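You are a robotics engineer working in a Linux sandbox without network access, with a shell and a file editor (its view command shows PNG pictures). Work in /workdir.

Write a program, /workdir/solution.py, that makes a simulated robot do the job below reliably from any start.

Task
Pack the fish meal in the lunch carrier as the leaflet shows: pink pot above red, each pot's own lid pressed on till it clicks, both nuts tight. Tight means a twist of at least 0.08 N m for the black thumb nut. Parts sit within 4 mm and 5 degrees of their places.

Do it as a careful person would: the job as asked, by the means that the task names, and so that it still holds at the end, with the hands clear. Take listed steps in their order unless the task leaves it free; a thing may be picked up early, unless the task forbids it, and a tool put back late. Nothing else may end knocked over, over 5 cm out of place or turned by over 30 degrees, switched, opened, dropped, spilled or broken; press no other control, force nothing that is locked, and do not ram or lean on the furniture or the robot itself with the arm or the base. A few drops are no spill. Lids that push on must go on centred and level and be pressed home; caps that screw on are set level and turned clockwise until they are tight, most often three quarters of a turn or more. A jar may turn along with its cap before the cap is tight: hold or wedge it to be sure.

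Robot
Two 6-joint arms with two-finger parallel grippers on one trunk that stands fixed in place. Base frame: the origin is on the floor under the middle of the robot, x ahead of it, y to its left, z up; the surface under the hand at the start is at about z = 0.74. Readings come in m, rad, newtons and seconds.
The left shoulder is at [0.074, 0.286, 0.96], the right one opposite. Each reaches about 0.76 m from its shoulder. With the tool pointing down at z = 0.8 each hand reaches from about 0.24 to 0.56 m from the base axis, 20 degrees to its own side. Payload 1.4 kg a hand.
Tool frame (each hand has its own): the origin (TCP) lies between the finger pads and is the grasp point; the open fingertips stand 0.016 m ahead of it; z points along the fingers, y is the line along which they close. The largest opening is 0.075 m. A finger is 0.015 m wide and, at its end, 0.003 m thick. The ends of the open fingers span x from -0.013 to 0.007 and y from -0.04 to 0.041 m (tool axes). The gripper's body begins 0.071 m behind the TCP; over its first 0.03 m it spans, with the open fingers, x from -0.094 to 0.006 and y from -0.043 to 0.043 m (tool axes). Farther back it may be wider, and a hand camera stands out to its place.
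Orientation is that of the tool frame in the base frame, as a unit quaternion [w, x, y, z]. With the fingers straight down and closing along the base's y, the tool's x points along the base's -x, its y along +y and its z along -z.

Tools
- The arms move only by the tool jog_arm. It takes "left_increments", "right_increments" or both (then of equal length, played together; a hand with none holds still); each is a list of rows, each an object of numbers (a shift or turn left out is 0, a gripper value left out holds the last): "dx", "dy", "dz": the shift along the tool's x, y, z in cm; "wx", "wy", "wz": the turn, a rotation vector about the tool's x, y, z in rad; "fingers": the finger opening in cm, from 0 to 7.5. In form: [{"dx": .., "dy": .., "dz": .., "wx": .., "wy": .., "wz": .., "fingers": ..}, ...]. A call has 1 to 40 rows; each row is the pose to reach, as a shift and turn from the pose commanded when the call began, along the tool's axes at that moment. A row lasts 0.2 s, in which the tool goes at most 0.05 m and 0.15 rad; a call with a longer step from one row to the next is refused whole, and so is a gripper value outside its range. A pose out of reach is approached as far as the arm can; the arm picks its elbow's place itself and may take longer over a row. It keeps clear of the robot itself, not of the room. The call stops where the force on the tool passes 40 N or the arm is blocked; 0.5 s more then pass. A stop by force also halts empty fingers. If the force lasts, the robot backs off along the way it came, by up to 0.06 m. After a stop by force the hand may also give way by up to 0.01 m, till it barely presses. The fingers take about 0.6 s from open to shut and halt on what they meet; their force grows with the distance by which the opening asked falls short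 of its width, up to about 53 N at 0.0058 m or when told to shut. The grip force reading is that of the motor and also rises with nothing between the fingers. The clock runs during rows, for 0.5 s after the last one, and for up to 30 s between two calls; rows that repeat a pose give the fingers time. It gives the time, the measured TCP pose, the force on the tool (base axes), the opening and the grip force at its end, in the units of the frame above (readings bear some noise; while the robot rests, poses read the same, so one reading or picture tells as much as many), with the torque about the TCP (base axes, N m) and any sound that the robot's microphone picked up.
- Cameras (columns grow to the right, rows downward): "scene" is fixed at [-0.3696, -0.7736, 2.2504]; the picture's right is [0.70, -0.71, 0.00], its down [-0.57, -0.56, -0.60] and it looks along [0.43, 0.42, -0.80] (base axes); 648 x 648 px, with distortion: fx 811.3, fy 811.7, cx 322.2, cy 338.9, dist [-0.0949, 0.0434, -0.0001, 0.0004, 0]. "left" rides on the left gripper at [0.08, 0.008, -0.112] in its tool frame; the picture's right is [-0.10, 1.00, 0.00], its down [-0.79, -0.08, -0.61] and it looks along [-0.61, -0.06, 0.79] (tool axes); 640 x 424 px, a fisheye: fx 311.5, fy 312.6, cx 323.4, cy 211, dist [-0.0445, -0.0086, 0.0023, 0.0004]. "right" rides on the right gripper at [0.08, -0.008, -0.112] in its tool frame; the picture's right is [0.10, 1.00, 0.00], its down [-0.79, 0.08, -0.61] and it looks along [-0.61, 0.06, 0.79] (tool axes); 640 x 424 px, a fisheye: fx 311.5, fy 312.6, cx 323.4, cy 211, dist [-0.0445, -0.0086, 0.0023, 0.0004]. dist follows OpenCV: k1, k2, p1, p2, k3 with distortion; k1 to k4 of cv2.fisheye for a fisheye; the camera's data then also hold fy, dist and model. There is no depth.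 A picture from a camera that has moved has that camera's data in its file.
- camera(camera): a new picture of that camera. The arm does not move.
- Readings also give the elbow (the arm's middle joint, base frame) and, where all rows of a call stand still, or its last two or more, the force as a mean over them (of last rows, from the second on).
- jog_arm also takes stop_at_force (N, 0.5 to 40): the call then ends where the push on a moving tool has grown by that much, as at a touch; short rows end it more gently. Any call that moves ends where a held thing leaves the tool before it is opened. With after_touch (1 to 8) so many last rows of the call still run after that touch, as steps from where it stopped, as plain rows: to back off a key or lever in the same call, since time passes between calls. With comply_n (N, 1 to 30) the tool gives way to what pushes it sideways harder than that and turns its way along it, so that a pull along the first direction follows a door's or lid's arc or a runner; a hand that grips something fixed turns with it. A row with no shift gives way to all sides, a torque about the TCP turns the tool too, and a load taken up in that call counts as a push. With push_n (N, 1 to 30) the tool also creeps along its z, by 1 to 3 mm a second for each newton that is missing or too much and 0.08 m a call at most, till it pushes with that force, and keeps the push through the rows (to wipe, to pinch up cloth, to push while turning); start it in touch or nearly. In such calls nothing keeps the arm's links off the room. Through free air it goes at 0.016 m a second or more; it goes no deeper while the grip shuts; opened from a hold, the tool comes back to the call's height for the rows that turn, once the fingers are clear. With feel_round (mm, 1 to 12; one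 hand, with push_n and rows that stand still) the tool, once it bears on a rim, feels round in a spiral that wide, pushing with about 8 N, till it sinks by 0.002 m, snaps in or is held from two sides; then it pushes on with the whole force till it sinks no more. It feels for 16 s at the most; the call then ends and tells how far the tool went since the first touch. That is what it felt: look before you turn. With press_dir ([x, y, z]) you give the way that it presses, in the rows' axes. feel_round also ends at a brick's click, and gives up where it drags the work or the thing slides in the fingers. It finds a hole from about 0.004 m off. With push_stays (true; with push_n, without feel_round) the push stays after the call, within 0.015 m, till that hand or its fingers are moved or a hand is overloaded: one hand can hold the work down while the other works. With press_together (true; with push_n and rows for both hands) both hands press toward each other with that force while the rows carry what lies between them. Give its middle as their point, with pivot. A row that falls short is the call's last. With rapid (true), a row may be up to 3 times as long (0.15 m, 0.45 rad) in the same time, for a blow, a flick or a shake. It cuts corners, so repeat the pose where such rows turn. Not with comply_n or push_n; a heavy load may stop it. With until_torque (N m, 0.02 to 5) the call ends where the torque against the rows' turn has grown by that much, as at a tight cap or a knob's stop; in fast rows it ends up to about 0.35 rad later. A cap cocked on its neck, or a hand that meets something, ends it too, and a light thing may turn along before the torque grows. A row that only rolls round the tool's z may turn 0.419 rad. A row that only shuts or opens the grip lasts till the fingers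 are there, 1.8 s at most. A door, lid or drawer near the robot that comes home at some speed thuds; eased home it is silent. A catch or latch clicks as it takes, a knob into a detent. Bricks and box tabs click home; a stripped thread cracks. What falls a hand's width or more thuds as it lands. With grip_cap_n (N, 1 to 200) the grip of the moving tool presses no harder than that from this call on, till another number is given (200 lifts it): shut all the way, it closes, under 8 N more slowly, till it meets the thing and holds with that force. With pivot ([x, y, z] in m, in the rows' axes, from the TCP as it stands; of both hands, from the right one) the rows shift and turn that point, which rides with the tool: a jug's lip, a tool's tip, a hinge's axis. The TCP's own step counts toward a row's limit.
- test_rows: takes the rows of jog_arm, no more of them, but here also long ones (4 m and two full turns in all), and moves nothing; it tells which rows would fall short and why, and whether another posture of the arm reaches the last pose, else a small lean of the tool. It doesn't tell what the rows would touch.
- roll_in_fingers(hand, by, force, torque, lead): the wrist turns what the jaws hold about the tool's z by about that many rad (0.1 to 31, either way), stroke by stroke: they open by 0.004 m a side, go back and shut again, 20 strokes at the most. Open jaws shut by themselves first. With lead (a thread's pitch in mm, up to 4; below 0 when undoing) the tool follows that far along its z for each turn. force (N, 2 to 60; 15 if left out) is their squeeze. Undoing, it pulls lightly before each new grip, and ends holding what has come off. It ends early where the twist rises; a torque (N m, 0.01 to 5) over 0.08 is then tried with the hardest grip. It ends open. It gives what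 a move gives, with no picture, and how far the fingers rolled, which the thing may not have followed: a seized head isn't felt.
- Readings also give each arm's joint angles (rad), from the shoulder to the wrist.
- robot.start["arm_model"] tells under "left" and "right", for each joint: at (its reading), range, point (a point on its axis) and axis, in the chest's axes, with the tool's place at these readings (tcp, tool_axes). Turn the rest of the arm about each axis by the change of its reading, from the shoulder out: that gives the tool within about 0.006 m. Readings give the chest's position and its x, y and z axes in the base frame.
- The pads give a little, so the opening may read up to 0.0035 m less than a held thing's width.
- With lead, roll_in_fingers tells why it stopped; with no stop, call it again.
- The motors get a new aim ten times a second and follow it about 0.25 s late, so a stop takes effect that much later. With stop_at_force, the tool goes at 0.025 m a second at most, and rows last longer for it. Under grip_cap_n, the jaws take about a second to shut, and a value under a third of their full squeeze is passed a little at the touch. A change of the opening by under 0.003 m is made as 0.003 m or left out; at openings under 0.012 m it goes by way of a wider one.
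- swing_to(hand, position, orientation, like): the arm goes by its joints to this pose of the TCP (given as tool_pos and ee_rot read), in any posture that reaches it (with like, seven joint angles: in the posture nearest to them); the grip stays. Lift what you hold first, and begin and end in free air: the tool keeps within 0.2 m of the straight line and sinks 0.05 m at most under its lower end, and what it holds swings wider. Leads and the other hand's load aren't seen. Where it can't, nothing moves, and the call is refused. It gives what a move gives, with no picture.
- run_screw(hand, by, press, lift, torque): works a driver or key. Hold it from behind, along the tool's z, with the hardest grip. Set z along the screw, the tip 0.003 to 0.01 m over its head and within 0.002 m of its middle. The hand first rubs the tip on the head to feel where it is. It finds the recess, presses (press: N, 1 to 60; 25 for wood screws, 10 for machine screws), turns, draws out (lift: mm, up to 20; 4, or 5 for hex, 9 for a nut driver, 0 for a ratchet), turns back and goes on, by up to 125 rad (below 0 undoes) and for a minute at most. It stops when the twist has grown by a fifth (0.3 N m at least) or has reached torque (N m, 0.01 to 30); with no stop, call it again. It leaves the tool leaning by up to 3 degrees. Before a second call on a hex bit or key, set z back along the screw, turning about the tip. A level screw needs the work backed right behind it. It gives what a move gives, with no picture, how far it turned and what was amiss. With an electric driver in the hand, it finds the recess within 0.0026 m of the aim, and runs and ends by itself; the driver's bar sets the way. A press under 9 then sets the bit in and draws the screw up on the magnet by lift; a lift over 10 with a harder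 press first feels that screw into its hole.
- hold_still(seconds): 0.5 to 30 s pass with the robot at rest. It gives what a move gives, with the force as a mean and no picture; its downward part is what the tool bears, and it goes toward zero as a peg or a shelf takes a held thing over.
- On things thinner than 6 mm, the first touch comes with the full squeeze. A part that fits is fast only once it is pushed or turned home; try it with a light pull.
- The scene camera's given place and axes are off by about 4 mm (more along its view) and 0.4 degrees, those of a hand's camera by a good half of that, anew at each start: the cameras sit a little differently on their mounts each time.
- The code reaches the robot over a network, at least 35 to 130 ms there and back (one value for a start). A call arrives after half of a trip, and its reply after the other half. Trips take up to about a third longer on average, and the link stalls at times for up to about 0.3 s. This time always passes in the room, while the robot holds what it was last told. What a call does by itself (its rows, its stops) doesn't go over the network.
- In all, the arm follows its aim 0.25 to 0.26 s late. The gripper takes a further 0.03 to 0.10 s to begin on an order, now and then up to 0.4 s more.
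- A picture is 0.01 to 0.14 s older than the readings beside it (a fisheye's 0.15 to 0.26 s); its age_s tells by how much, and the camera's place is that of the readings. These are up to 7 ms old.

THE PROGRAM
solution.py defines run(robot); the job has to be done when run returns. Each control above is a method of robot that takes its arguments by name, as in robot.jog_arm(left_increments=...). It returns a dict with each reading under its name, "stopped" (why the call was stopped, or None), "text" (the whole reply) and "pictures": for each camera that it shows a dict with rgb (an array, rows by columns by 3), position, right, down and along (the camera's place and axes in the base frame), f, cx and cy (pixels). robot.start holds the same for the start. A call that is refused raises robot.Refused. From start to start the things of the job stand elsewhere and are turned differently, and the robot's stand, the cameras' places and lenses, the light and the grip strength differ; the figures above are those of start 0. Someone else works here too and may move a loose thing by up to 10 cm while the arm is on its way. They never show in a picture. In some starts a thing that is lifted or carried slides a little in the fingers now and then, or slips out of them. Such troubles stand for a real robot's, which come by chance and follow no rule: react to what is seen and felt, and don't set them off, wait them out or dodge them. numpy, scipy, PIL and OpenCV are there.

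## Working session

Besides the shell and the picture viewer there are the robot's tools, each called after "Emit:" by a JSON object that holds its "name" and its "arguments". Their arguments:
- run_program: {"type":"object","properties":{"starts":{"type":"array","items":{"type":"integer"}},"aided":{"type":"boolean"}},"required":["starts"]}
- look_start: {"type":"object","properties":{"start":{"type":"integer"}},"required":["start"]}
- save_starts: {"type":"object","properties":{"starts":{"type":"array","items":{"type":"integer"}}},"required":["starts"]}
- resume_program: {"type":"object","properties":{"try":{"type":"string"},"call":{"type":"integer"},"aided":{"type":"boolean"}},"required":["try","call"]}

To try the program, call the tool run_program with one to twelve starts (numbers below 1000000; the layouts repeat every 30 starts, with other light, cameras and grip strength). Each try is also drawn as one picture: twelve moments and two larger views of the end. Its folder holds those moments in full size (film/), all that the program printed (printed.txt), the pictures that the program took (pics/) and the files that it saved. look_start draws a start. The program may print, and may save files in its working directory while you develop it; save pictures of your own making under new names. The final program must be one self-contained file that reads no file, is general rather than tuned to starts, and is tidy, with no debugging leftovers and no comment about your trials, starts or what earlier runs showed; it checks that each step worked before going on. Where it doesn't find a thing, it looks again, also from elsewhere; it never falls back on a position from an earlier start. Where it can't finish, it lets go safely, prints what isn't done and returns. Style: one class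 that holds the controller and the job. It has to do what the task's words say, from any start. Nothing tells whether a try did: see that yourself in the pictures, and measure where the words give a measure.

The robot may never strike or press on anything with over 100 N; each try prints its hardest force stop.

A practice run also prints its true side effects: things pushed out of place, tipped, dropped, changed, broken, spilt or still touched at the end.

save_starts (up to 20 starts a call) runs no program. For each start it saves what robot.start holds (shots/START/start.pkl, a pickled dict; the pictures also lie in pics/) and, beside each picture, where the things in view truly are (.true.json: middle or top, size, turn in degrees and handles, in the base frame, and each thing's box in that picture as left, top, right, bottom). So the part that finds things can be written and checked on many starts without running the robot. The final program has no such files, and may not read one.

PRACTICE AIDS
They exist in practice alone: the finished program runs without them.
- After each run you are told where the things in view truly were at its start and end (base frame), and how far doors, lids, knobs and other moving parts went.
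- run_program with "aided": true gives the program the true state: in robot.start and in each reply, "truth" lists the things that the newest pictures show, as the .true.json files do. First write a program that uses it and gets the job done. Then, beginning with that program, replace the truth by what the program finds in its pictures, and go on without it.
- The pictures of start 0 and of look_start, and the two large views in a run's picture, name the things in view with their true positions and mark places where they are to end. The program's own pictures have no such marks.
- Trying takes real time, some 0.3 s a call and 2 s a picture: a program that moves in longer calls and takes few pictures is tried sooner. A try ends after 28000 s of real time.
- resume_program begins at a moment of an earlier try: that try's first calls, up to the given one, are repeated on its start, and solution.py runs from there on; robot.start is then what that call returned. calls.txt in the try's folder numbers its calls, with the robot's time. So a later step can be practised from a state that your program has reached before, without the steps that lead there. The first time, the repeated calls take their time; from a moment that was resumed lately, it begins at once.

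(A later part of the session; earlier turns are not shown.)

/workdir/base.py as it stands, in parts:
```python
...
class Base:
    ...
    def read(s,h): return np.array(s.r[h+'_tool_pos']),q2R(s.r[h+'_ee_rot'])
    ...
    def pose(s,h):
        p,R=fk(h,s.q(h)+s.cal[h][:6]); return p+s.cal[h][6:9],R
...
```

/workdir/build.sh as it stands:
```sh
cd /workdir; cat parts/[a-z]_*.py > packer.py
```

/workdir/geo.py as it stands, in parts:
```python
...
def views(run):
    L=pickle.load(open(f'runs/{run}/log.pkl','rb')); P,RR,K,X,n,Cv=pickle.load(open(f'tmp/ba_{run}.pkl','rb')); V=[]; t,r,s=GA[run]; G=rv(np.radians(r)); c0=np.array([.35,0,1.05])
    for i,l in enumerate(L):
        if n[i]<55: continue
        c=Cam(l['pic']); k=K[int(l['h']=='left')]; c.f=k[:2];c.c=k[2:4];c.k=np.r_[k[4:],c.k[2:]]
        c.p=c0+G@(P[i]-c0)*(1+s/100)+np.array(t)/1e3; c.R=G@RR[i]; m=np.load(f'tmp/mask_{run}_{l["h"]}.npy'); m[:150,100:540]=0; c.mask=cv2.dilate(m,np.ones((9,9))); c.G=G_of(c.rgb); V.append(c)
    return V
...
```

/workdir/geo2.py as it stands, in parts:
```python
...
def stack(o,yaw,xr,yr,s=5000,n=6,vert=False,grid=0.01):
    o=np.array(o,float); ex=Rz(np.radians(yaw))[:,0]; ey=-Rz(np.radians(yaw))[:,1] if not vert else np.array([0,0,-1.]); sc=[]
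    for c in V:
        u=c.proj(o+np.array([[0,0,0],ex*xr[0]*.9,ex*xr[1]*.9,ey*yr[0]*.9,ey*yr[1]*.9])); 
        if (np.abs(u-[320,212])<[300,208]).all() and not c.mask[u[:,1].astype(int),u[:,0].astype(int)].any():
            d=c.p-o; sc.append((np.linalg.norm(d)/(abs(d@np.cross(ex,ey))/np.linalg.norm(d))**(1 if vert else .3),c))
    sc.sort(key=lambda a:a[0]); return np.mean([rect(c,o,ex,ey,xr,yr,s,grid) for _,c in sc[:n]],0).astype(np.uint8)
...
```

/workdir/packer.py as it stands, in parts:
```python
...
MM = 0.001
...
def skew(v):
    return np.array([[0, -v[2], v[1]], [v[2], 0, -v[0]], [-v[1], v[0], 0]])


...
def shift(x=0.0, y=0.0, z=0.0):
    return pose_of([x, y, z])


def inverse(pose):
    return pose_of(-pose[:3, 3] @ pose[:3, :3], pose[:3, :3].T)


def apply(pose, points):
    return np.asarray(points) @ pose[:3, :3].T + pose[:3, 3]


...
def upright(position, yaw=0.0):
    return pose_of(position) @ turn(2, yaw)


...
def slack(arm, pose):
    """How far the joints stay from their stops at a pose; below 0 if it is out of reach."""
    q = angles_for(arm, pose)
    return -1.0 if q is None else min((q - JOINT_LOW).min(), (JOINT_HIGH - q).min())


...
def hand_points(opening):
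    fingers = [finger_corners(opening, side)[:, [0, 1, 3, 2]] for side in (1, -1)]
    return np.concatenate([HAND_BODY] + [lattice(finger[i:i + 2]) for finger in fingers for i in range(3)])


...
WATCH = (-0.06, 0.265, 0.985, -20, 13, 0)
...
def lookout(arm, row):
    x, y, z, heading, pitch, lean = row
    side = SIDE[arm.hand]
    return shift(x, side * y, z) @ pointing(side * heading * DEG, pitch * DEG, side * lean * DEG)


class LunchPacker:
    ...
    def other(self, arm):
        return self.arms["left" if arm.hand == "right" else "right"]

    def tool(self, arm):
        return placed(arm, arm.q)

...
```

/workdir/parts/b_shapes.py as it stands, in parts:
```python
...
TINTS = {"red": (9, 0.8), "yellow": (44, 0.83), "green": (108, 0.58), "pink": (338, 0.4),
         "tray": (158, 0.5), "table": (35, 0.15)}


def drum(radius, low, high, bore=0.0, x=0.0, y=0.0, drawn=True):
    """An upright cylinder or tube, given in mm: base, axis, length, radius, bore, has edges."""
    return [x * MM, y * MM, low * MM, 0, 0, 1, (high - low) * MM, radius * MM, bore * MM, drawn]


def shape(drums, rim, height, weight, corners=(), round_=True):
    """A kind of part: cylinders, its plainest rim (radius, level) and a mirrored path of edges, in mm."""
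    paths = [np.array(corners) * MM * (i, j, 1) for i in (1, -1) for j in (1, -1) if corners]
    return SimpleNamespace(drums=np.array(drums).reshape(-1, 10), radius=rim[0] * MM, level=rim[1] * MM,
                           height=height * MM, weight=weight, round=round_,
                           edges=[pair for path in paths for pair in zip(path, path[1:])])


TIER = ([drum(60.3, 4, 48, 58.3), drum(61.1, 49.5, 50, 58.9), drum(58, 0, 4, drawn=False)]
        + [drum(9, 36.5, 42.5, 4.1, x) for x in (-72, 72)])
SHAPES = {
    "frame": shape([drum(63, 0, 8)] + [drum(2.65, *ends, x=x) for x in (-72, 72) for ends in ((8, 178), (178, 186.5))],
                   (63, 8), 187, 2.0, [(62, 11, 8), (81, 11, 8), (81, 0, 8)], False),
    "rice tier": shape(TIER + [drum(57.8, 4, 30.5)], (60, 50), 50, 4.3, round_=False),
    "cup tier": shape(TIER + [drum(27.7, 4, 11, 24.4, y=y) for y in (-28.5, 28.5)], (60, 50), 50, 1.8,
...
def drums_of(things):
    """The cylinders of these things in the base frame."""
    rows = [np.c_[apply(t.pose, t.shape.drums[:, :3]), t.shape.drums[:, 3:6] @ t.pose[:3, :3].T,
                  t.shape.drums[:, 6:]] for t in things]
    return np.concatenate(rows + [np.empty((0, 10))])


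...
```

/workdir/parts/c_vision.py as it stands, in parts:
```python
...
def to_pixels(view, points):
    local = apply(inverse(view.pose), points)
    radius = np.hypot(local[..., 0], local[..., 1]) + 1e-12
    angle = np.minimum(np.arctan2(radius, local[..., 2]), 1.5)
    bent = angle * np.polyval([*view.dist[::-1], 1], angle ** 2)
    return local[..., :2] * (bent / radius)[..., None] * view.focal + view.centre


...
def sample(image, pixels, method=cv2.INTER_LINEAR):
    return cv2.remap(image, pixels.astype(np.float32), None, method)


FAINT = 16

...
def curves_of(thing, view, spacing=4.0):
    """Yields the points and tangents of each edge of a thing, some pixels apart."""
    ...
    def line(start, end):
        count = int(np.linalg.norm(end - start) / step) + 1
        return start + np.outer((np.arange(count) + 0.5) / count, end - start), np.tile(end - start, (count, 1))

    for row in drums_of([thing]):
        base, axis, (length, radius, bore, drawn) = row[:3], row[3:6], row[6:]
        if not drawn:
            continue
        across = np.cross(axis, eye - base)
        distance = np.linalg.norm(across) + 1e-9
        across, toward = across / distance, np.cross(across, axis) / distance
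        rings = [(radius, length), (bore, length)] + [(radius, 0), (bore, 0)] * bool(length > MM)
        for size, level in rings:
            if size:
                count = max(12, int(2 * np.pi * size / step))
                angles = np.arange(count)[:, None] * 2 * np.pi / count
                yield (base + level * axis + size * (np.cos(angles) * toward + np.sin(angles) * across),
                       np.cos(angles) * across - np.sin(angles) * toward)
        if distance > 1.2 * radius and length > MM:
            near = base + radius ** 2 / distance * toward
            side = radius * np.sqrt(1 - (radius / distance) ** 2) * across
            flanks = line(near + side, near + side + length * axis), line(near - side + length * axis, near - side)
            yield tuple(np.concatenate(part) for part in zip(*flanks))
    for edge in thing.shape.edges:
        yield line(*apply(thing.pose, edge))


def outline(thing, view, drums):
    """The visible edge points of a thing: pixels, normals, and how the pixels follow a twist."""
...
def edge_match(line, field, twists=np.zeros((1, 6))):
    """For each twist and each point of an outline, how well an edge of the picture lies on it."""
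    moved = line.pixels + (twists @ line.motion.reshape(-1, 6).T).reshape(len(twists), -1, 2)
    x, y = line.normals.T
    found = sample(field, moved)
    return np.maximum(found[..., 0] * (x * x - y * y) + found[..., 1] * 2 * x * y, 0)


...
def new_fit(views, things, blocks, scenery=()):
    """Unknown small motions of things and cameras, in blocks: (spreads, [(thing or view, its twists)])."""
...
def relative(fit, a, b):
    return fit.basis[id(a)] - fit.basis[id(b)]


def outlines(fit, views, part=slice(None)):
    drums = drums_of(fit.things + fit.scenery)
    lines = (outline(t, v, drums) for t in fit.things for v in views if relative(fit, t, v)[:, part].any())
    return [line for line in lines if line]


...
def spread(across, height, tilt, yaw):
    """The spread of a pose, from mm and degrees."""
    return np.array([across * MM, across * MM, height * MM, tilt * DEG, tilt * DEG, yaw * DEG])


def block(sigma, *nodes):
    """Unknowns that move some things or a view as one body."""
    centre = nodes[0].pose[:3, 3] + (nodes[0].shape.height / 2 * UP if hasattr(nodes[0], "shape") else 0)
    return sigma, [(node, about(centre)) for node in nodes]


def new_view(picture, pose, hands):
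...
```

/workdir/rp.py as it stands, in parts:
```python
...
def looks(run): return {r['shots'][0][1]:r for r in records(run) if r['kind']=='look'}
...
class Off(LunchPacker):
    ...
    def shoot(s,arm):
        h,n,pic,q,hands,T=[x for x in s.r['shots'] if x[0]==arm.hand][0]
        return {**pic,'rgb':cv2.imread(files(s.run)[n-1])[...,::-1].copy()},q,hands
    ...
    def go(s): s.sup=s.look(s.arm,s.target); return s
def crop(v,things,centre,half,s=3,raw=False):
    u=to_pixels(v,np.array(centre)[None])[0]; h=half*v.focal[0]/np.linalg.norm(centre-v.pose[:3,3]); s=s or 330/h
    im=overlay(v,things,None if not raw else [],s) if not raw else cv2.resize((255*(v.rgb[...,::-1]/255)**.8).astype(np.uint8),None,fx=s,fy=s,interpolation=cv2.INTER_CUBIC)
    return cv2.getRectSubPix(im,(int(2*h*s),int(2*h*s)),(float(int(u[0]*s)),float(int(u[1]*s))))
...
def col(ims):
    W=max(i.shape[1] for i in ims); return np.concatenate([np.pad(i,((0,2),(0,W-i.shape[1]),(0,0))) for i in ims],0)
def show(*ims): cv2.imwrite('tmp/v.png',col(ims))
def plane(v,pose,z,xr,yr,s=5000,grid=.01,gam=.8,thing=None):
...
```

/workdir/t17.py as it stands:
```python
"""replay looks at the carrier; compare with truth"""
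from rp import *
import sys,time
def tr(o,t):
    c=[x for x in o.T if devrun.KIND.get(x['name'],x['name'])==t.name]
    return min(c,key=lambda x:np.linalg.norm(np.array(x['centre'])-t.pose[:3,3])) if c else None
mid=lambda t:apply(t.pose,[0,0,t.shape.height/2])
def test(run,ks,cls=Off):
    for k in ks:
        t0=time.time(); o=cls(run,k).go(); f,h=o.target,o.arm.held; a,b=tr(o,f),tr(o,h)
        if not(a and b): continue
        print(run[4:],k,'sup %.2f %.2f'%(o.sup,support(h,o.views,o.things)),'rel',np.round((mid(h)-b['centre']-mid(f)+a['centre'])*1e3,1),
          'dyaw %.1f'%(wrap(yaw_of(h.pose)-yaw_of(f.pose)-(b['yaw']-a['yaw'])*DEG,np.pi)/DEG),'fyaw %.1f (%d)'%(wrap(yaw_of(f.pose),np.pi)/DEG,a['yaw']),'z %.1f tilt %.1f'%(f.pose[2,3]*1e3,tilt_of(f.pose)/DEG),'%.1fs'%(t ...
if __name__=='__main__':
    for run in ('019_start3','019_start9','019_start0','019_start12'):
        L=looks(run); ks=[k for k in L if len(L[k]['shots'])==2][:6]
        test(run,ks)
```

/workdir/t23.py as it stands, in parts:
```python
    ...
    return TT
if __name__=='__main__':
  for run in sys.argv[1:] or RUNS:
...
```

View /workdir/tmp/v.png

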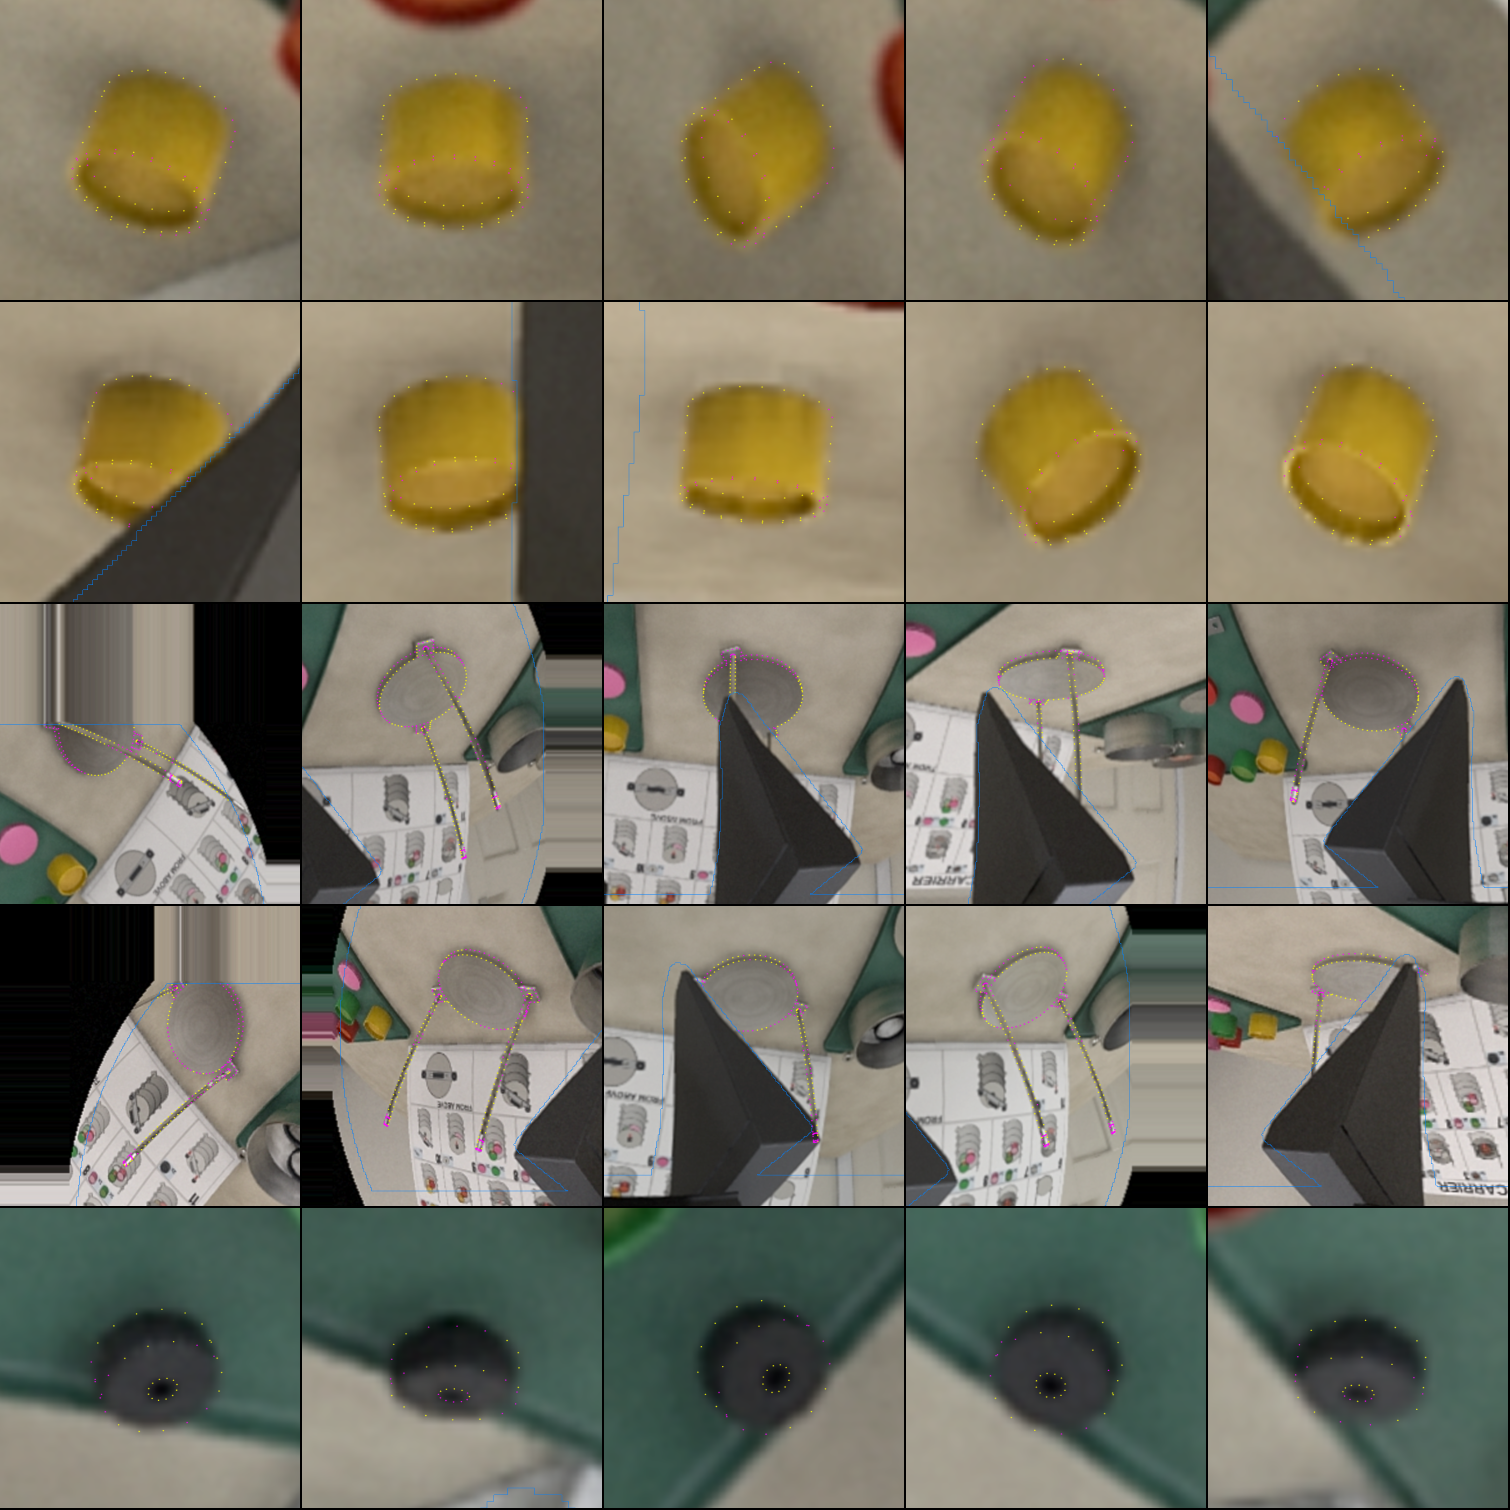

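```bash
cd /workdir; cat > t25.py <<'E'
"""per-curve visibility and offsets in close-ups"""
from rp import *
import sys,collections
def names(t,v):
    out=[]; eye=v.pose[:3,3]
    for own,row in zip(t.shape.drums,drums_of([t])):
        if not row[9]: continue
        x,y,z=np.round(own[:3]*1e3,1); L,r,b=np.round(own[6:9]*1e3,1); w=f'x{abs(x):g} ' if x else f'y{abs(y):g} ' if y else ''
        if row[9]==2: out+=[f'{w}bead r{r} out',f'{w}bead r{r} in']; continue
        for size,lev in [(r,L),(b,L)]+[(r,0),(b,0)]*bool(row[6]>MM):
            if size: out.append(f'{w}ring r{size} z{z+lev:g}')
        if np.linalg.norm(np.cross(row[3:6],eye-row[:3]))>1.2*row[7] and row[6]>MM: out.append(f'{w}flank r{r} z{z:g}')
    return out+['edge %d'%(i%2) for i in range(len(t.shape.edges))]
def gather(S,t,v,D):
    l=outline(t,v,D)
    if not l: return
    N=names(t,v); cs=list(curves_of(t,v)); pts=np.concatenate([c[0] for c in cs]); px=to_pixels(v,pts); idx=np.argmin(np.linalg.norm(px[None]-l.pixels[:,None],axis=2),1); pts=pts[idx]
    m=edge_match(l,v.edges[0])[0]; steps=np.arange(-8,9)*.25
    f=sample(v.edges[0],l.pixels[:,None]+steps[:,None]*l.normals[:,None]); x,y=l.normals.T; prof=np.maximum(f[...,0]*(x*x-y*y)[:,None]+f[...,1]*(2*x*y)[:,None],0)
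    mm=np.linalg.norm(pts-v.pose[:3,3],axis=1)/v.focal[0]*1e3
    for c in np.unique(l.curve):
        k=np.flatnonzero(l.curve==c); mid=cs[c][0].mean(0); rad=pts[k]-mid; rad/=np.linalg.norm(rad,axis=1)[:,None]; tow=(v.pose[:3,3]-mid)*[1,1,0]; tow/=np.linalg.norm(tow); cosn=rad@tow
        if 'flank' in N[c]: rad=rad*[1,1,0]
        sg=np.sign(np.einsum('ni,nij,nj->n',l.normals[k],l.motion[k,:,:3],rad))
        for i,cn,g in zip(k,cosn,sg):
            sec='-' if 'flank' in N[c] or 'edge' in N[c] else 'near' if cn>.5 else 'far' if cn<-.5 else 'side'
            G=np.arange(-10,11)*.2; S[t.kind,N[c],sec].append(np.interp(G,steps*mm[i],prof[i] if g>0 else prof[i][::-1],np.nan,np.nan))
def report(S):
    for kind in SHAPES:
        for nm in dict.fromkeys(k[1] for k in S if k[0]==kind):
            msg=''
            for sec in('near','side','far','-'):
                a=np.array(S.get((kind,nm,sec),[]))
                if len(a)>30:
                    p=np.nanmean(a,0); p[np.isfinite(a).mean(0)<.5]=0; i=p.argmax(); msg+=f' {sec} n{len(a):5d} m {p[10]:.2f} peak {p[i]:.2f} at {(i-10)*.2:+.1f} |'
                elif sec!='-' and 'ring' in nm: msg+=' '*39+'|'
            print(f'{kind:10s}{nm:24s}{msg}')
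if __name__=='__main__':
    import warnings; warnings.simplefilter('ignore')
    S=collections.defaultdict(list)
    for run in sys.argv[2:]:
        L=looks(run); seen=collections.Counter()
        for k in L:
            o=Off(run,k); key=(o.target and o.target.kind,o.arm.held and o.arm.held.kind); seen[key]+=1
            if seen[key]>int(sys.argv[1]): continue
            o.go(); D=drums_of(o.things)
            if o.sup>.25:
                for t in {id(t):t for t in (o.target,o.arm.held) if t}.values(): gather(S,t,o.views[0],D)
    report(S)
E
time python3 t25.py 5 019_start0 019_start3 019_start9 019_start12
```

```text
frame     ring r63.0 z8            near n  530 m 0.48 peak 0.50 at +0.2 | side n 1355 m 0.61 peak 0.63 at +0.2 | far n 1010 m 0.45 peak 0.46 at +0.2 |
frame     ring r63.0 z0            near n  478 m 0.23 peak 0.31 at -1.8 | side n  235 m 0.56 peak 0.56 at +0.2 |                                       |
frame     flank r63.0 z0           - n  192 m 0.59 peak 0.60 at +0.2 |
frame     x72 ring r2.6 z178       near n  514 m 0.05 peak 0.05 at +0.2 | side n  384 m 0.41 peak 0.41 at +0.0 |                                       |
frame     x72 flank r2.6 z8        - n 4426 m 0.52 peak 0.53 at +0.2 |
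frame     x72 ring r2.6 z186.5     near n  191 m 0.08 peak 0.10 at -0.8 | side n  163 m 0.20 peak 0.20 at +0.0 | far n  157 m 0.26 peak 0.26 at +0.2 |
frame     x72 flank r2.6 z178      - n  282 m 0.42 peak 0.42 at +0.0 |
frame     x72 ring r2.6 z8         near n  143 m 0.22 peak 0.23 at +0.2 | side n  106 m 0.33 peak 0.33 at +0.0 |                                       |
frame     edge 0                   - n  373 m 0.29 peak 0.29 at +0.0 |
frame     edge 1                   - n  181 m 0.30 peak 0.30 at -0.2 |
rice tier ring r60.3 z48           near n 2104 m 0.45 peak 0.45 at +0.0 | side n 1519 m 0.19 peak 0.33 at +1.0 | far n 2053 m 0.07 peak 0.45 at +1.2 |
rice tier ring r58.3 z48           near n 2050 m 0.36 peak 0.40 at +0.2 | side n 1457 m 0.09 peak 0.21 at +1.0 | far n 2014 m 0.05 peak 0.13 at +1.2 |
rice tier ring r60.3 z4            near n 2234 m 0.54 peak 0.55 at -0.2 | side n  400 m 0.48 peak 0.52 at -0.2 |                                       |
rice tier flank r60.3 z4           - n 1399 m 0.41 peak 0.45 at -0.2 |
rice tier ring r61.1 z50           near n 2103 m 0.33 peak 0.58 at +0.6 | side n 1540 m 0.61 peak 0.61 at +0.0 | far n 2046 m 0.48 peak 0.58 at -0.4 |
rice tier ring r58.9 z50           near n 2049 m 0.38 peak 0.38 at +0.0 | side n 1469 m 0.33 peak 0.41 at +1.0 | far n 2008 m 0.48 peak 0.54 at +0.4 |
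rice tier x72 ring r9.0 z42.5      near n  351 m 0.38 peak 0.54 at +0.2 | side n  529 m 0.36 peak 0.36 at +0.0 | far n  720 m 0.43 peak 0.43 at +0.0 |
rice tier x72 ring r4.1 z42.5      near n  219 m 0.52 peak 0.67 at -0.2 | side n  268 m 0.45 peak 0.45 at +0.0 | far n  354 m 0.25 peak 0.33 at +0.4 |
rice tier x72 flank r9.0 z36.5     - n  313 m 0.44 peak 0.44 at +0.0 |
rice tier x72 ring r9.0 z36.5      near n  332 m 0.41 peak 0.41 at +0.0 | side n  234 m 0.30 peak 0.30 at +0.0 |                                       |
rice tier x72 ring r4.1 z36.5                                            | side n   48 m 0.01 peak 0.02 at -0.4 | far n  188 m 0.03 peak 0.21 at +0.6 |
rice tier ring r57.8 z30.5                                               | side n 1084 m 0.08 peak 0.15 at -1.2 | far n 2211 m 0.14 peak 0.14 at -0.2 |
cup tier  ring r60.3 z48           near n 2914 m 0.45 peak 0.45 at +0.0 | side n 2548 m 0.35 peak 0.42 at +0.8 | far n 2388 m 0.18 peak 0.51 at +1.2 |
cup tier  ring r58.3 z48           near n 2833 m 0.32 peak 0.32 at +0.0 | side n 2441 m 0.07 peak 0.26 at +0.8 | far n 2316 m 0.01 peak 0.28 at +1.2 |
cup tier  ring r60.3 z4            near n 2345 m 0.43 peak 0.49 at -0.2 | side n  285 m 0.40 peak 0.44 at -0.2 |                                       |
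cup tier  ring r58.3 z4                                                  | side n 1448 m 0.07 peak 0.28 at +1.0 | far n 2197 m 0.17 peak 0.58 at +1.2 |
cup tier  flank r60.3 z4           - n 1920 m 0.34 peak 0.38 at -0.2 |
cup tier  ring r61.1 z50           near n 2956 m 0.37 peak 0.47 at +0.6 | side n 2573 m 0.40 peak 0.40 at +0.0 | far n 2434 m 0.33 peak 0.51 at -1.0 |
cup tier  ring r58.9 z50           near n 2863 m 0.53 peak 0.54 at -0.2 | side n 2462 m 0.70 peak 0.72 at -0.2 | far n 2332 m 0.54 peak 0.55 at -0.2 |
cup tier  x72 ring r9.0 z42.5      near n  588 m 0.28 peak 0.34 at +0.2 | side n  695 m 0.26 peak 0.28 at -0.6 | far n  773 m 0.43 peak 0.43 at +0.0 |
cup tier  x72 ring r4.1 z42.5      near n  372 m 0.29 peak 0.41 at -0.4 | side n  370 m 0.42 peak 0.42 at +0.0 | far n  308 m 0.31 peak 0.39 at +0.2 |
cup tier  x72 ring r9.0 z36.5      near n  481 m 0.38 peak 0.38 at +0.0 | side n  315 m 0.44 peak 0.44 at +0.0 |                                       |
cup tier  x72 ring r4.1 z36.5                                            |                                       | far n  134 m 0.04 peak 0.22 at +0.6 |
cup tier  x72 flank r9.0 z36.5     - n  411 m 0.35 peak 0.35 at +0.0 |
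cup tier  y28.5 ring r27.7 z11     near n 1345 m 0.46 peak 0.48 at -0.2 | side n 2099 m 0.40 peak 0.40 at +0.0 | far n 2499 m 0.48 peak 0.48 at +0.2 |
cup tier  y28.5 ring r24.4 z11     near n 1255 m 0.22 peak 0.26 at +0.4 | side n 1854 m 0.32 peak 0.32 at +0.0 | far n 2226 m 0.48 peak 0.54 at -0.2 |
cup tier  y28.5 ring r27.7 z4      near n  847 m 0.52 peak 0.52 at +0.0 | side n  669 m 0.53 peak 0.53 at +0.0 |                                       |
cup tier  y28.5 ring r24.4 z4                                            | side n 1092 m 0.53 peak 0.53 at +0.0 | far n 2186 m 0.72 peak 0.75 at -0.2 |
cup tier  y28.5 flank r27.7 z4     - n  461 m 0.47 peak 0.47 at +0.0 |
pot       ring r24.1 z31.8         near n 1087 m 0.43 peak 0.43 at +0.0 | side n  518 m 0.49 peak 0.49 at +0.0 | far n 1107 m 0.39 peak 0.45 at -1.0 |
pot       ring r22.1 z31.8         near n 1115 m 0.50 peak 0.50 at +0.0 | side n  553 m 0.49 peak 0.49 at +0.0 | far n 1019 m 0.46 peak 0.46 at +0.0 |
pot       ring r24.1 z1.5          near n  995 m 0.74 peak 0.74 at +0.0 | side n  454 m 0.68 peak 0.69 at -0.2 |                                       |
pot       flank r24.1 z1.5         - n  982 m 0.62 peak 0.63 at -0.2 |
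pot       ring r22.2 z23.8                                               | side n  343 m 0.20 peak 0.20 at +0.0 | far n 1032 m 0.53 peak 0.53 at +0.0 |
lid       ring r27.1 z8.3          near n 1300 m 0.69 peak 0.69 at +0.0 | side n  603 m 0.78 peak 0.78 at +0.0 | far n 1319 m 0.76 peak 0.76 at +0.0 |
lid       ring r27.1 z0            near n 1309 m 0.64 peak 0.64 at +0.2 | side n  393 m 0.50 peak 0.50 at -0.2 |                                       |
lid       flank r27.1 z0           - n  196 m 0.77 peak 0.77 at +0.0 |
real	1m37.348s
user	2m49.795s
sys	0m3.452s
```

```bash
cd /workdir; python3 - <<'E'
s=open('parts/b_shapes.py').read()
old=s[s.index("TIER = (["):s.index("SHAPES = {")]
s=s.replace(old,'''TIER = ([drum(60.1, 4, 49, 59.2), drum(61, 48, 50, 59, drawn=BEAD), drum(58, 0, 4, drawn=False)]
        + [drum(9, 36.5, 42.5, 4.1, x) for x in (-72, 72)])
''').replace("def drum(radius","BEAD = 2\n\n\ndef drum(radius").replace("TIER + [drum(57.8, 4, 30.5)]","TIER + [drum(59.6, 0, 30, drawn=False), drum(32, 29, 41)]")
s=s.replace('"table": (35, 0.15)}\n\n\nBEAD','"table": (35, 0.15)}\nBEAD').replace('''bore, has edges."""''','''bore, its kind of edges."""''')
open('parts/b_shapes.py','w').write(s)
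s=open('parts/c_vision.py').read()
old=s[s.index("        rings = [(radius, length)"):s.index("        if distance > 1.2 * radius")]
new='''
        def ring(size, level):
            count = max(12, int(2 * np.pi * size / step))
            angles = np.arange(count)[:, None] * 2 * np.pi / count
            return (base + level * axis + size * (np.cos(angles) * toward + np.sin(angles) * across),
                    np.cos(angles) * across - np.sin(angles) * toward)

        if drawn == BEAD:
            points, tangents = ring((radius + bore) / 2, length / 2)
            normals = np.cross(tangents, eye - points)
            normals *= 0.6 * length / np.linalg.norm(normals, axis=1)[:, None]
            yield from ((points + normals, tangents), (points - normals, tangents))
            continue
        levels = (length, 0) if length > MM else (length,)
        yield from (ring(size, level) for level in levels for size in (radius, bore) if size)
'''
s=s.replace(old,new)
open('parts/c_vision.py','w').write(s)
E
sh build.sh; python3 - <<'E'
from rp import *
ims=[]
for run in ('019_start0','019_start3','019_start9','019_start12'):
    o=Off(run,24).go(); v=o.views[0]; t=o.target; print(o.sup)
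    ims.append(col([cv2.resize(crop(v,o.things,t.pose[:3,3]+[0,0,.035],.08,0),(440,440)),plane(v,t.pose,.041,(-.05,.05),(-.05,.05),4400)]))
show(row(ims))
E
```

```text
0.3644349985411256
0.34845793908737804
0.36128880156773086
0.3496301974609693
```

View /workdir/tmp/v.png

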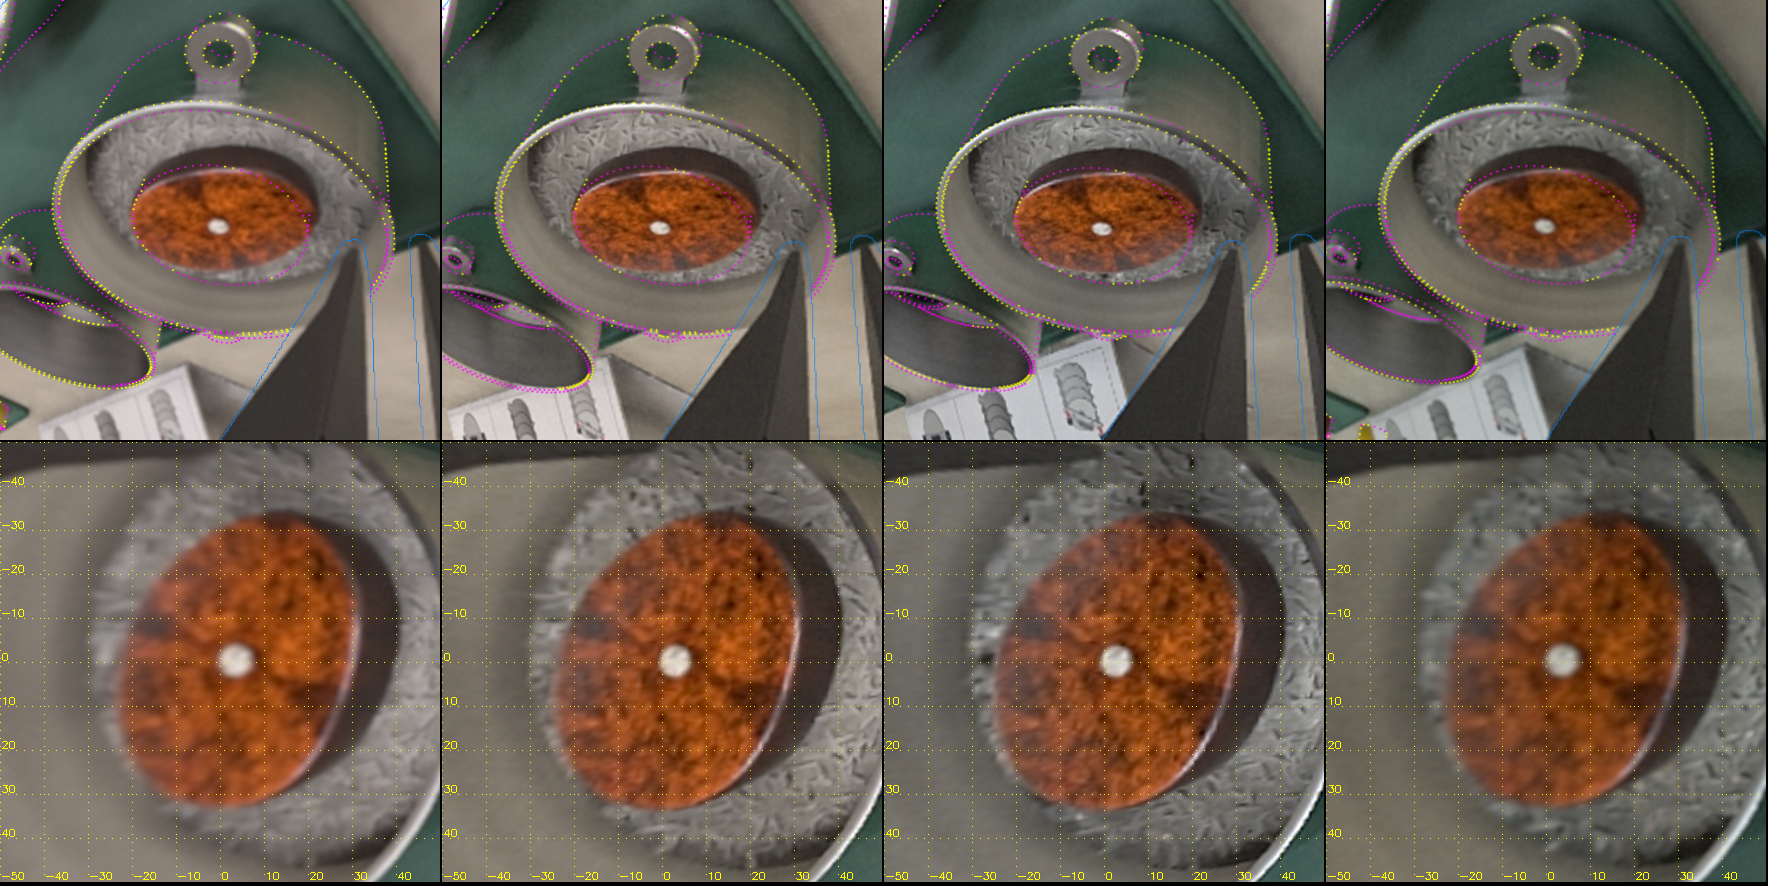

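```bash
cd /workdir; python3 - <<'E'
s=open('parts/b_shapes.py').read()
s=s.replace("drum(59.6, 0, 30, drawn=False), drum(32, 29, 41)","drum(59.6, 0, 30, drawn=False)")
open('parts/b_shapes.py','w').write(s)
E
sh build.sh; time python3 t25.py 3 019_start0 019_start3 019_start9 019_start12 | grep tier
```

```text
rice tier ring r59.2 z49                                                 | side n 1002 m 0.32 peak 0.44 at +1.0 | far n 1341 m 0.33 peak 0.48 at +0.8 |
rice tier ring r60.1 z4            near n 1568 m 0.52 peak 0.52 at +0.0 | side n  280 m 0.47 peak 0.51 at -0.2 |                                       |
rice tier flank r60.1 z4           - n  839 m 0.43 peak 0.48 at -0.2 |
rice tier bead r61.0 out           near n 1395 m 0.57 peak 0.58 at -0.2 | side n 1019 m 0.55 peak 0.58 at -0.2 | far n 1350 m 0.35 peak 0.48 at -0.6 |
rice tier bead r61.0 in            near n 1404 m 0.41 peak 0.41 at +0.0 | side n 1012 m 0.31 peak 0.33 at +0.2 | far n  475 m 0.26 peak 0.37 at +1.2 |
rice tier x72 ring r9.0 z42.5      near n  234 m 0.24 peak 0.54 at +0.4 | side n  272 m 0.40 peak 0.40 at +0.0 | far n  326 m 0.20 peak 0.34 at -0.4 |
rice tier x72 ring r4.1 z42.5      near n  128 m 0.74 peak 0.74 at +0.0 | side n  139 m 0.62 peak 0.62 at +0.0 | far n  156 m 0.48 peak 0.48 at +0.0 |
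rice tier x72 flank r9.0 z36.5     - n  194 m 0.49 peak 0.49 at +0.0 |
rice tier x72 ring r9.0 z36.5      near n  225 m 0.36 peak 0.41 at +0.2 | side n  157 m 0.30 peak 0.30 at +0.0 |                                       |
rice tier x72 ring r4.1 z36.5                                            | side n   31 m 0.00 peak 0.01 at +0.6 | far n  127 m 0.12 peak 0.23 at +0.4 |
cup tier  ring r59.2 z49           near n  211 m 0.42 peak 0.73 at -0.4 | side n 1624 m 0.64 peak 0.64 at +0.0 | far n 1579 m 0.43 peak 0.51 at +0.4 |
cup tier  ring r60.1 z4            near n 1568 m 0.46 peak 0.46 at +0.0 | side n  213 m 0.41 peak 0.43 at -0.2 |                                       |
cup tier  ring r59.2 z4                                                  | side n  883 m 0.29 peak 0.29 at +0.0 | far n 1582 m 0.44 peak 0.55 at +0.4 |
cup tier  flank r60.1 z4           - n 1029 m 0.39 peak 0.41 at -0.2 |
cup tier  bead r61.0 out           near n 1868 m 0.53 peak 0.53 at +0.0 | side n 1657 m 0.43 peak 0.43 at +0.0 | far n 1631 m 0.35 peak 0.49 at -1.0 |
cup tier  bead r61.0 in            near n 1872 m 0.57 peak 0.57 at +0.0 | side n 1654 m 0.40 peak 0.54 at +0.4 | far n  690 m 0.13 peak 0.49 at +1.0 |
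cup tier  x72 ring r9.0 z42.5      near n  348 m 0.18 peak 0.38 at +0.4 | side n  367 m 0.32 peak 0.39 at -0.6 | far n  431 m 0.36 peak 0.41 at -0.2 |
cup tier  x72 ring r4.1 z42.5      near n  219 m 0.48 peak 0.49 at -0.2 | side n  220 m 0.56 peak 0.56 at +0.0 | far n  174 m 0.54 peak 0.54 at +0.0 |
cup tier  x72 ring r9.0 z36.5      near n  306 m 0.37 peak 0.40 at +0.2 | side n  210 m 0.42 peak 0.42 at +0.0 |                                       |
cup tier  x72 flank r9.0 z36.5     - n  254 m 0.36 peak 0.36 at +0.0 |
cup tier  x72 ring r4.1 z36.5                                            |                                       | far n  105 m 0.09 peak 0.21 at +0.4 |
cup tier  y28.5 ring r27.7 z11     near n  841 m 0.51 peak 0.51 at +0.0 | side n 1385 m 0.43 peak 0.43 at +0.0 | far n 1743 m 0.50 peak 0.50 at +0.0 |
cup tier  y28.5 ring r24.4 z11     near n  790 m 0.20 peak 0.25 at +0.4 | side n 1235 m 0.31 peak 0.31 at -0.2 | far n 1544 m 0.40 peak 0.53 at -0.4 |
cup tier  y28.5 ring r27.7 z4      near n  534 m 0.57 peak 0.57 at +0.0 | side n  443 m 0.53 peak 0.53 at +0.0 |                                       |
cup tier  y28.5 ring r24.4 z4                                            | side n  735 m 0.59 peak 0.59 at +0.0 | far n 1516 m 0.70 peak 0.76 at -0.2 |
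cup tier  y28.5 flank r27.7 z4     - n  307 m 0.47 peak 0.47 at +0.0 |
real	0m48.139s
user	1m21.437s
sys	0m1.258s
```

```bash
cd /workdir; sed -i 's/drum(60.1, 4, 49, 59.2), drum(61, 48, 50, 59, drawn=BEAD)/drum(60, 4, 49, 59.4), drum(61, 48, 50, 59, drawn=BEAD)/' parts/b_shapes.py; sed -i 's/normals \*= 0.6 \* length/normals *= BR * length/; s/^FAINT = 16/FAINT, BR = 16, 0.52/' parts/c_vision.py; sh build.sh; sed -i "s/^    for P.FAINT.*/    for P.BR in (.52,.6): summary(f'{P.BR}')/" t19.py; time python3 t19.py
```

```text
   019_start3 rice tier 8 mean [ 0.86 -0.86  0.52  0.08  0.36  0.37] sd [0.5  1.13 0.73 0.48]
   019_start3 cup tier 4 mean [ 0.09  0.18 -1.56 -0.11  0.28  0.35] sd [0.34 0.52 0.56 0.34]
   019_start9 rice tier 8 mean [-0.27 -0.4   1.59 -0.56  0.39  0.38] sd [0.87 0.94 1.02 0.58]
   019_start9 cup tier 4 mean [ 0.21  1.02 -0.42  0.73  0.3   0.29] sd [0.24 0.26 0.43 0.23]
   019_start0 rice tier 8 mean [-0.17 -0.75 -0.87 -0.33  0.39  0.37] sd [0.88 0.84 2.34 0.41]
   019_start0 cup tier 4 mean [-0.19  0.32 -0.67 -0.4   0.31  0.32] sd [0.56 0.32 0.81 0.16]
   019_start12 rice tier 6 mean [ 0.54 -1.1  -0.77 -0.45  0.34  0.36] sd [0.57 0.57 1.26 0.44]
   019_start12 cup tier 4 mean [0.85 0.7  0.29 0.17 0.28 0.27] sd [0.28 0.63 0.53 0.14]
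0.52 rms [0.81 1.08 1.59 0.58] sup [0.34 0.35]
   019_start3 rice tier 8 mean [ 0.84 -0.72  0.37  0.13  0.36  0.37] sd [0.46 1.02 0.75 0.55]
   019_start3 cup tier 4 mean [ 0.08 -0.04 -1.51  0.05  0.27  0.34] sd [0.44 0.84 0.57 0.26]
   019_start9 rice tier 8 mean [-0.4  -0.33  1.39 -0.55  0.39  0.38] sd [0.64 1.07 1.24 0.78]
   019_start9 cup tier 4 mean [ 0.22  1.   -0.33  0.72  0.3   0.29] sd [0.19 0.28 0.41 0.43]
   019_start0 rice tier 8 mean [-0.26 -0.78 -1.11 -0.31  0.39  0.37] sd [0.73 0.88 2.76 0.48]
   019_start0 cup tier 4 mean [-0.21  0.27 -0.6  -0.44  0.31  0.31] sd [0.65 0.27 0.88 0.23]
   019_start12 rice tier 6 mean [ 0.57 -1.15 -0.94 -0.27  0.34  0.36] sd [0.69 0.57 1.62 0.46]
   019_start12 cup tier 4 mean [0.99 0.57 0.77 0.19 0.28 0.27] sd [0.14 0.55 0.44 0.08]
0.6 rms [0.79 1.08 1.77 0.63] sup [0.34 0.35]
real	0m45.801s
user	1m23.844s
sys	0m1.250s
```

```bash
cd /workdir; sed -i 's/drum(60, 4, 49, 59.4)/drum(60.1, 4, 49, 59.35)/' parts/b_shapes.py; sh build.sh; cat > t26.py <<'E'
"""predicted precision for observer poses"""
from rp import *
from scipy.spatial import cKDTree
def info(line):
    counts=np.bincount(line.curve); w=.5/.35**2/np.sqrt(1+counts[line.curve]/5)
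    rows=np.c_[np.einsum("ni,nij->nj",line.normals,line.motion),np.eye(len(counts))[line.curve]]
    M=rows.T@(rows*w[:,None])+np.diag([0]*6+[1/.3**2]*len(counts)); g=M[:6,6:]/np.diag(M)[6:]; return M[:6,:6]-g@M[6:,:6]
for run,k in (('019_start0',33),('019_start3',33),('019_start0',55)):
  o=Off(run,k).go(); v,w0=o.views; f=o.stack[0]; h=o.arm.held; ob=o.other(o.arm); pic,q,hands=o.shoot(ob); print(run,(inverse(upright(f.pose[:3,3]))@o.tool(o.arm))[:3,3])
  for W in (WATCH,(.106,.194,.975,-62,10,0),(.106,.22,.975,-62,10,0),(.13,.21,.975,-70,10,0),(.08,.21,.975,-55,10,0),(.10,.21,1.0,-62,5,0),(.10,.21,.95,-62,20,0),(.10,.21,.975,-50,10,15),(.10,.21,.975,-50,10,-15)):
    T=shift(*f.pose[:2,3])@lookout(ob,W); w=new_view(pic,T@ob.mount,[(T,.014),(o.tool(o.arm),o.arm.width)])
    fit=new_fit([v,w],o.stack+[h],[block(spread(3,2,.4,2),*o.stack),block(spread(3,2.5,.6,.6),*o.stack,w),block(spread(3,3,2,2),h)])
    M=np.diag(fit.spread**-2)
    for l in outlines(fit,[v,w]): B=relative(fit,l.thing,l.view); M+=B.T@info(l)@B
    C=np.linalg.inv(M); out=[]
    for x in (-.072,.072):
        p=apply(f.pose,[x,0,.187]); J=np.c_[np.eye(3),-skew(p)]@relative(fit,h,f); out.append(np.sqrt(np.diag(J@C@J.T))*1e3)
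    d=min(cKDTree(apply(shift(z=z)@o.tool(o.arm),hand_points(.004))).query(apply(T,hand_points(.014)))[0].min() for z in(-.14,-.07,0,.05))
    print('  ',W,'sd',*out,'hands %.0f slack %.2f xmax %.2f'%(d*1e3,slack(ob,T),apply(T,hand_points(.014))[:,0].max()))
E
python3 t26.py
```

```text
019_start0 [0.02 0.06 0.2 ]
   (-0.06, 0.265, 0.985, -20, 13, 0) sd [0.09 0.13 0.2 ] [0.41 0.39 0.26] hands 201 slack 0.40 xmax 0.37
   (0.106, 0.194, 0.975, -62, 10, 0) sd [0.09 0.15 0.23] [0.17 0.22 0.23] hands 106 slack 0.24 xmax 0.52
   (0.106, 0.22, 0.975, -62, 10, 0) sd [0.1  0.16 0.24] [0.18 0.24 0.23] hands 130 slack 0.25 xmax 0.52
   (0.13, 0.21, 0.975, -70, 10, 0) sd [0.1  0.16 0.23] [0.18 0.22 0.21] hands 126 slack 0.16 xmax 0.54
   (0.08, 0.21, 0.975, -55, 10, 0) sd [0.09 0.15 0.23] [0.19 0.25 0.23] hands 116 slack 0.31 xmax 0.50
   (0.1, 0.21, 1.0, -62, 5, 0) sd [0.1  0.16 0.25] [0.18 0.23 0.26] hands 114 slack 0.06 xmax 0.52
   (0.1, 0.21, 0.95, -62, 20, 0) sd [0.09 0.15 0.21] [0.18 0.25 0.18] hands 129 slack 0.52 xmax 0.51
   (0.1, 0.21, 0.975, -50, 10, 15) sd [0.09 0.15 0.23] [0.18 0.24 0.24] hands 107 slack 0.51 xmax 0.51
   (0.1, 0.21, 0.975, -50, 10, -15) sd [0.09 0.15 0.23] [0.18 0.23 0.22] hands 151 slack 0.02 xmax 0.54
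019_start3 [0.02 0.06 0.2 ]
   (-0.06, 0.265, 0.985, -20, 13, 0) sd [0.41 0.38 0.24] [0.09 0.12 0.18] hands 210 slack 0.42 xmax 0.36
   (0.106, 0.194, 0.975, -62, 10, 0) sd [0.18 0.23 0.2 ] [0.1  0.14 0.21] hands 114 slack 0.24 xmax 0.52
   (0.106, 0.22, 0.975, -62, 10, 0) sd [0.19 0.24 0.2 ] [0.1  0.14 0.21] hands 138 slack 0.25 xmax 0.52
   (0.13, 0.21, 0.975, -70, 10, 0) sd [0.18 0.23 0.2 ] [0.1  0.15 0.22] hands 133 slack 0.16 xmax 0.53
   (0.08, 0.21, 0.975, -55, 10, 0) sd [0.2  0.25 0.21] [0.09 0.14 0.21] hands 125 slack 0.31 xmax 0.50
   (0.1, 0.21, 1.0, -62, 5, 0) sd [0.18 0.24 0.23] [0.1  0.15 0.22] hands 121 slack 0.06 xmax 0.52
   (0.1, 0.21, 0.95, -62, 20, 0) sd [0.2  0.26 0.18] [0.1  0.15 0.2 ] hands 137 slack 0.52 xmax 0.50
   (0.1, 0.21, 0.975, -50, 10, 15) sd [0.19 0.24 0.2 ] [0.09 0.13 0.2 ] hands 113 slack 0.52 xmax 0.50
   (0.1, 0.21, 0.975, -50, 10, -15) sd [0.19 0.24 0.2 ] [0.1  0.14 0.21] hands 158 slack 0.01 xmax 0.54
019_start0 [-0.03 -0.05  0.2 ]
   (-0.06, 0.265, 0.985, -20, 13, 0) sd [0.22 0.16 0.24] [0.25 0.21 0.22] hands 85 slack 0.41 xmax 0.37
   (0.106, 0.194, 0.975, -62, 10, 0) sd [0.18 0.14 0.22] [0.15 0.15 0.2 ] hands 85 slack 0.23 xmax 0.52
   (0.106, 0.22, 0.975, -62, 10, 0) sd [0.19 0.15 0.22] [0.16 0.16 0.2 ] hands 97 slack 0.24 xmax 0.52
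   (0.13, 0.21, 0.975, -70, 10, 0) sd [0.19 0.14 0.22] [0.15 0.15 0.2 ] hands 103 slack 0.15 xmax 0.54
   (0.08, 0.21, 0.975, -55, 10, 0) sd [0.19 0.15 0.23] [0.16 0.16 0.21] hands 76 slack 0.30 xmax 0.50
   (0.1, 0.21, 1.0, -62, 5, 0) sd [0.19 0.15 0.23] [0.16 0.15 0.23] hands 87 slack 0.05 xmax 0.52
   (0.1, 0.21, 0.95, -62, 20, 0) sd [0.19 0.15 0.23] [0.16 0.16 0.17] hands 88 slack 0.52 xmax 0.51
   (0.1, 0.21, 0.975, -50, 10, 15) sd [0.19 0.15 0.23] [0.16 0.16 0.21] hands 70 slack 0.50 xmax 0.51
   (0.1, 0.21, 0.975, -50, 10, -15) sd [0.19 0.15 0.22] [0.16 0.16 0.2 ] hands 114 slack 0.01 xmax 0.55
```

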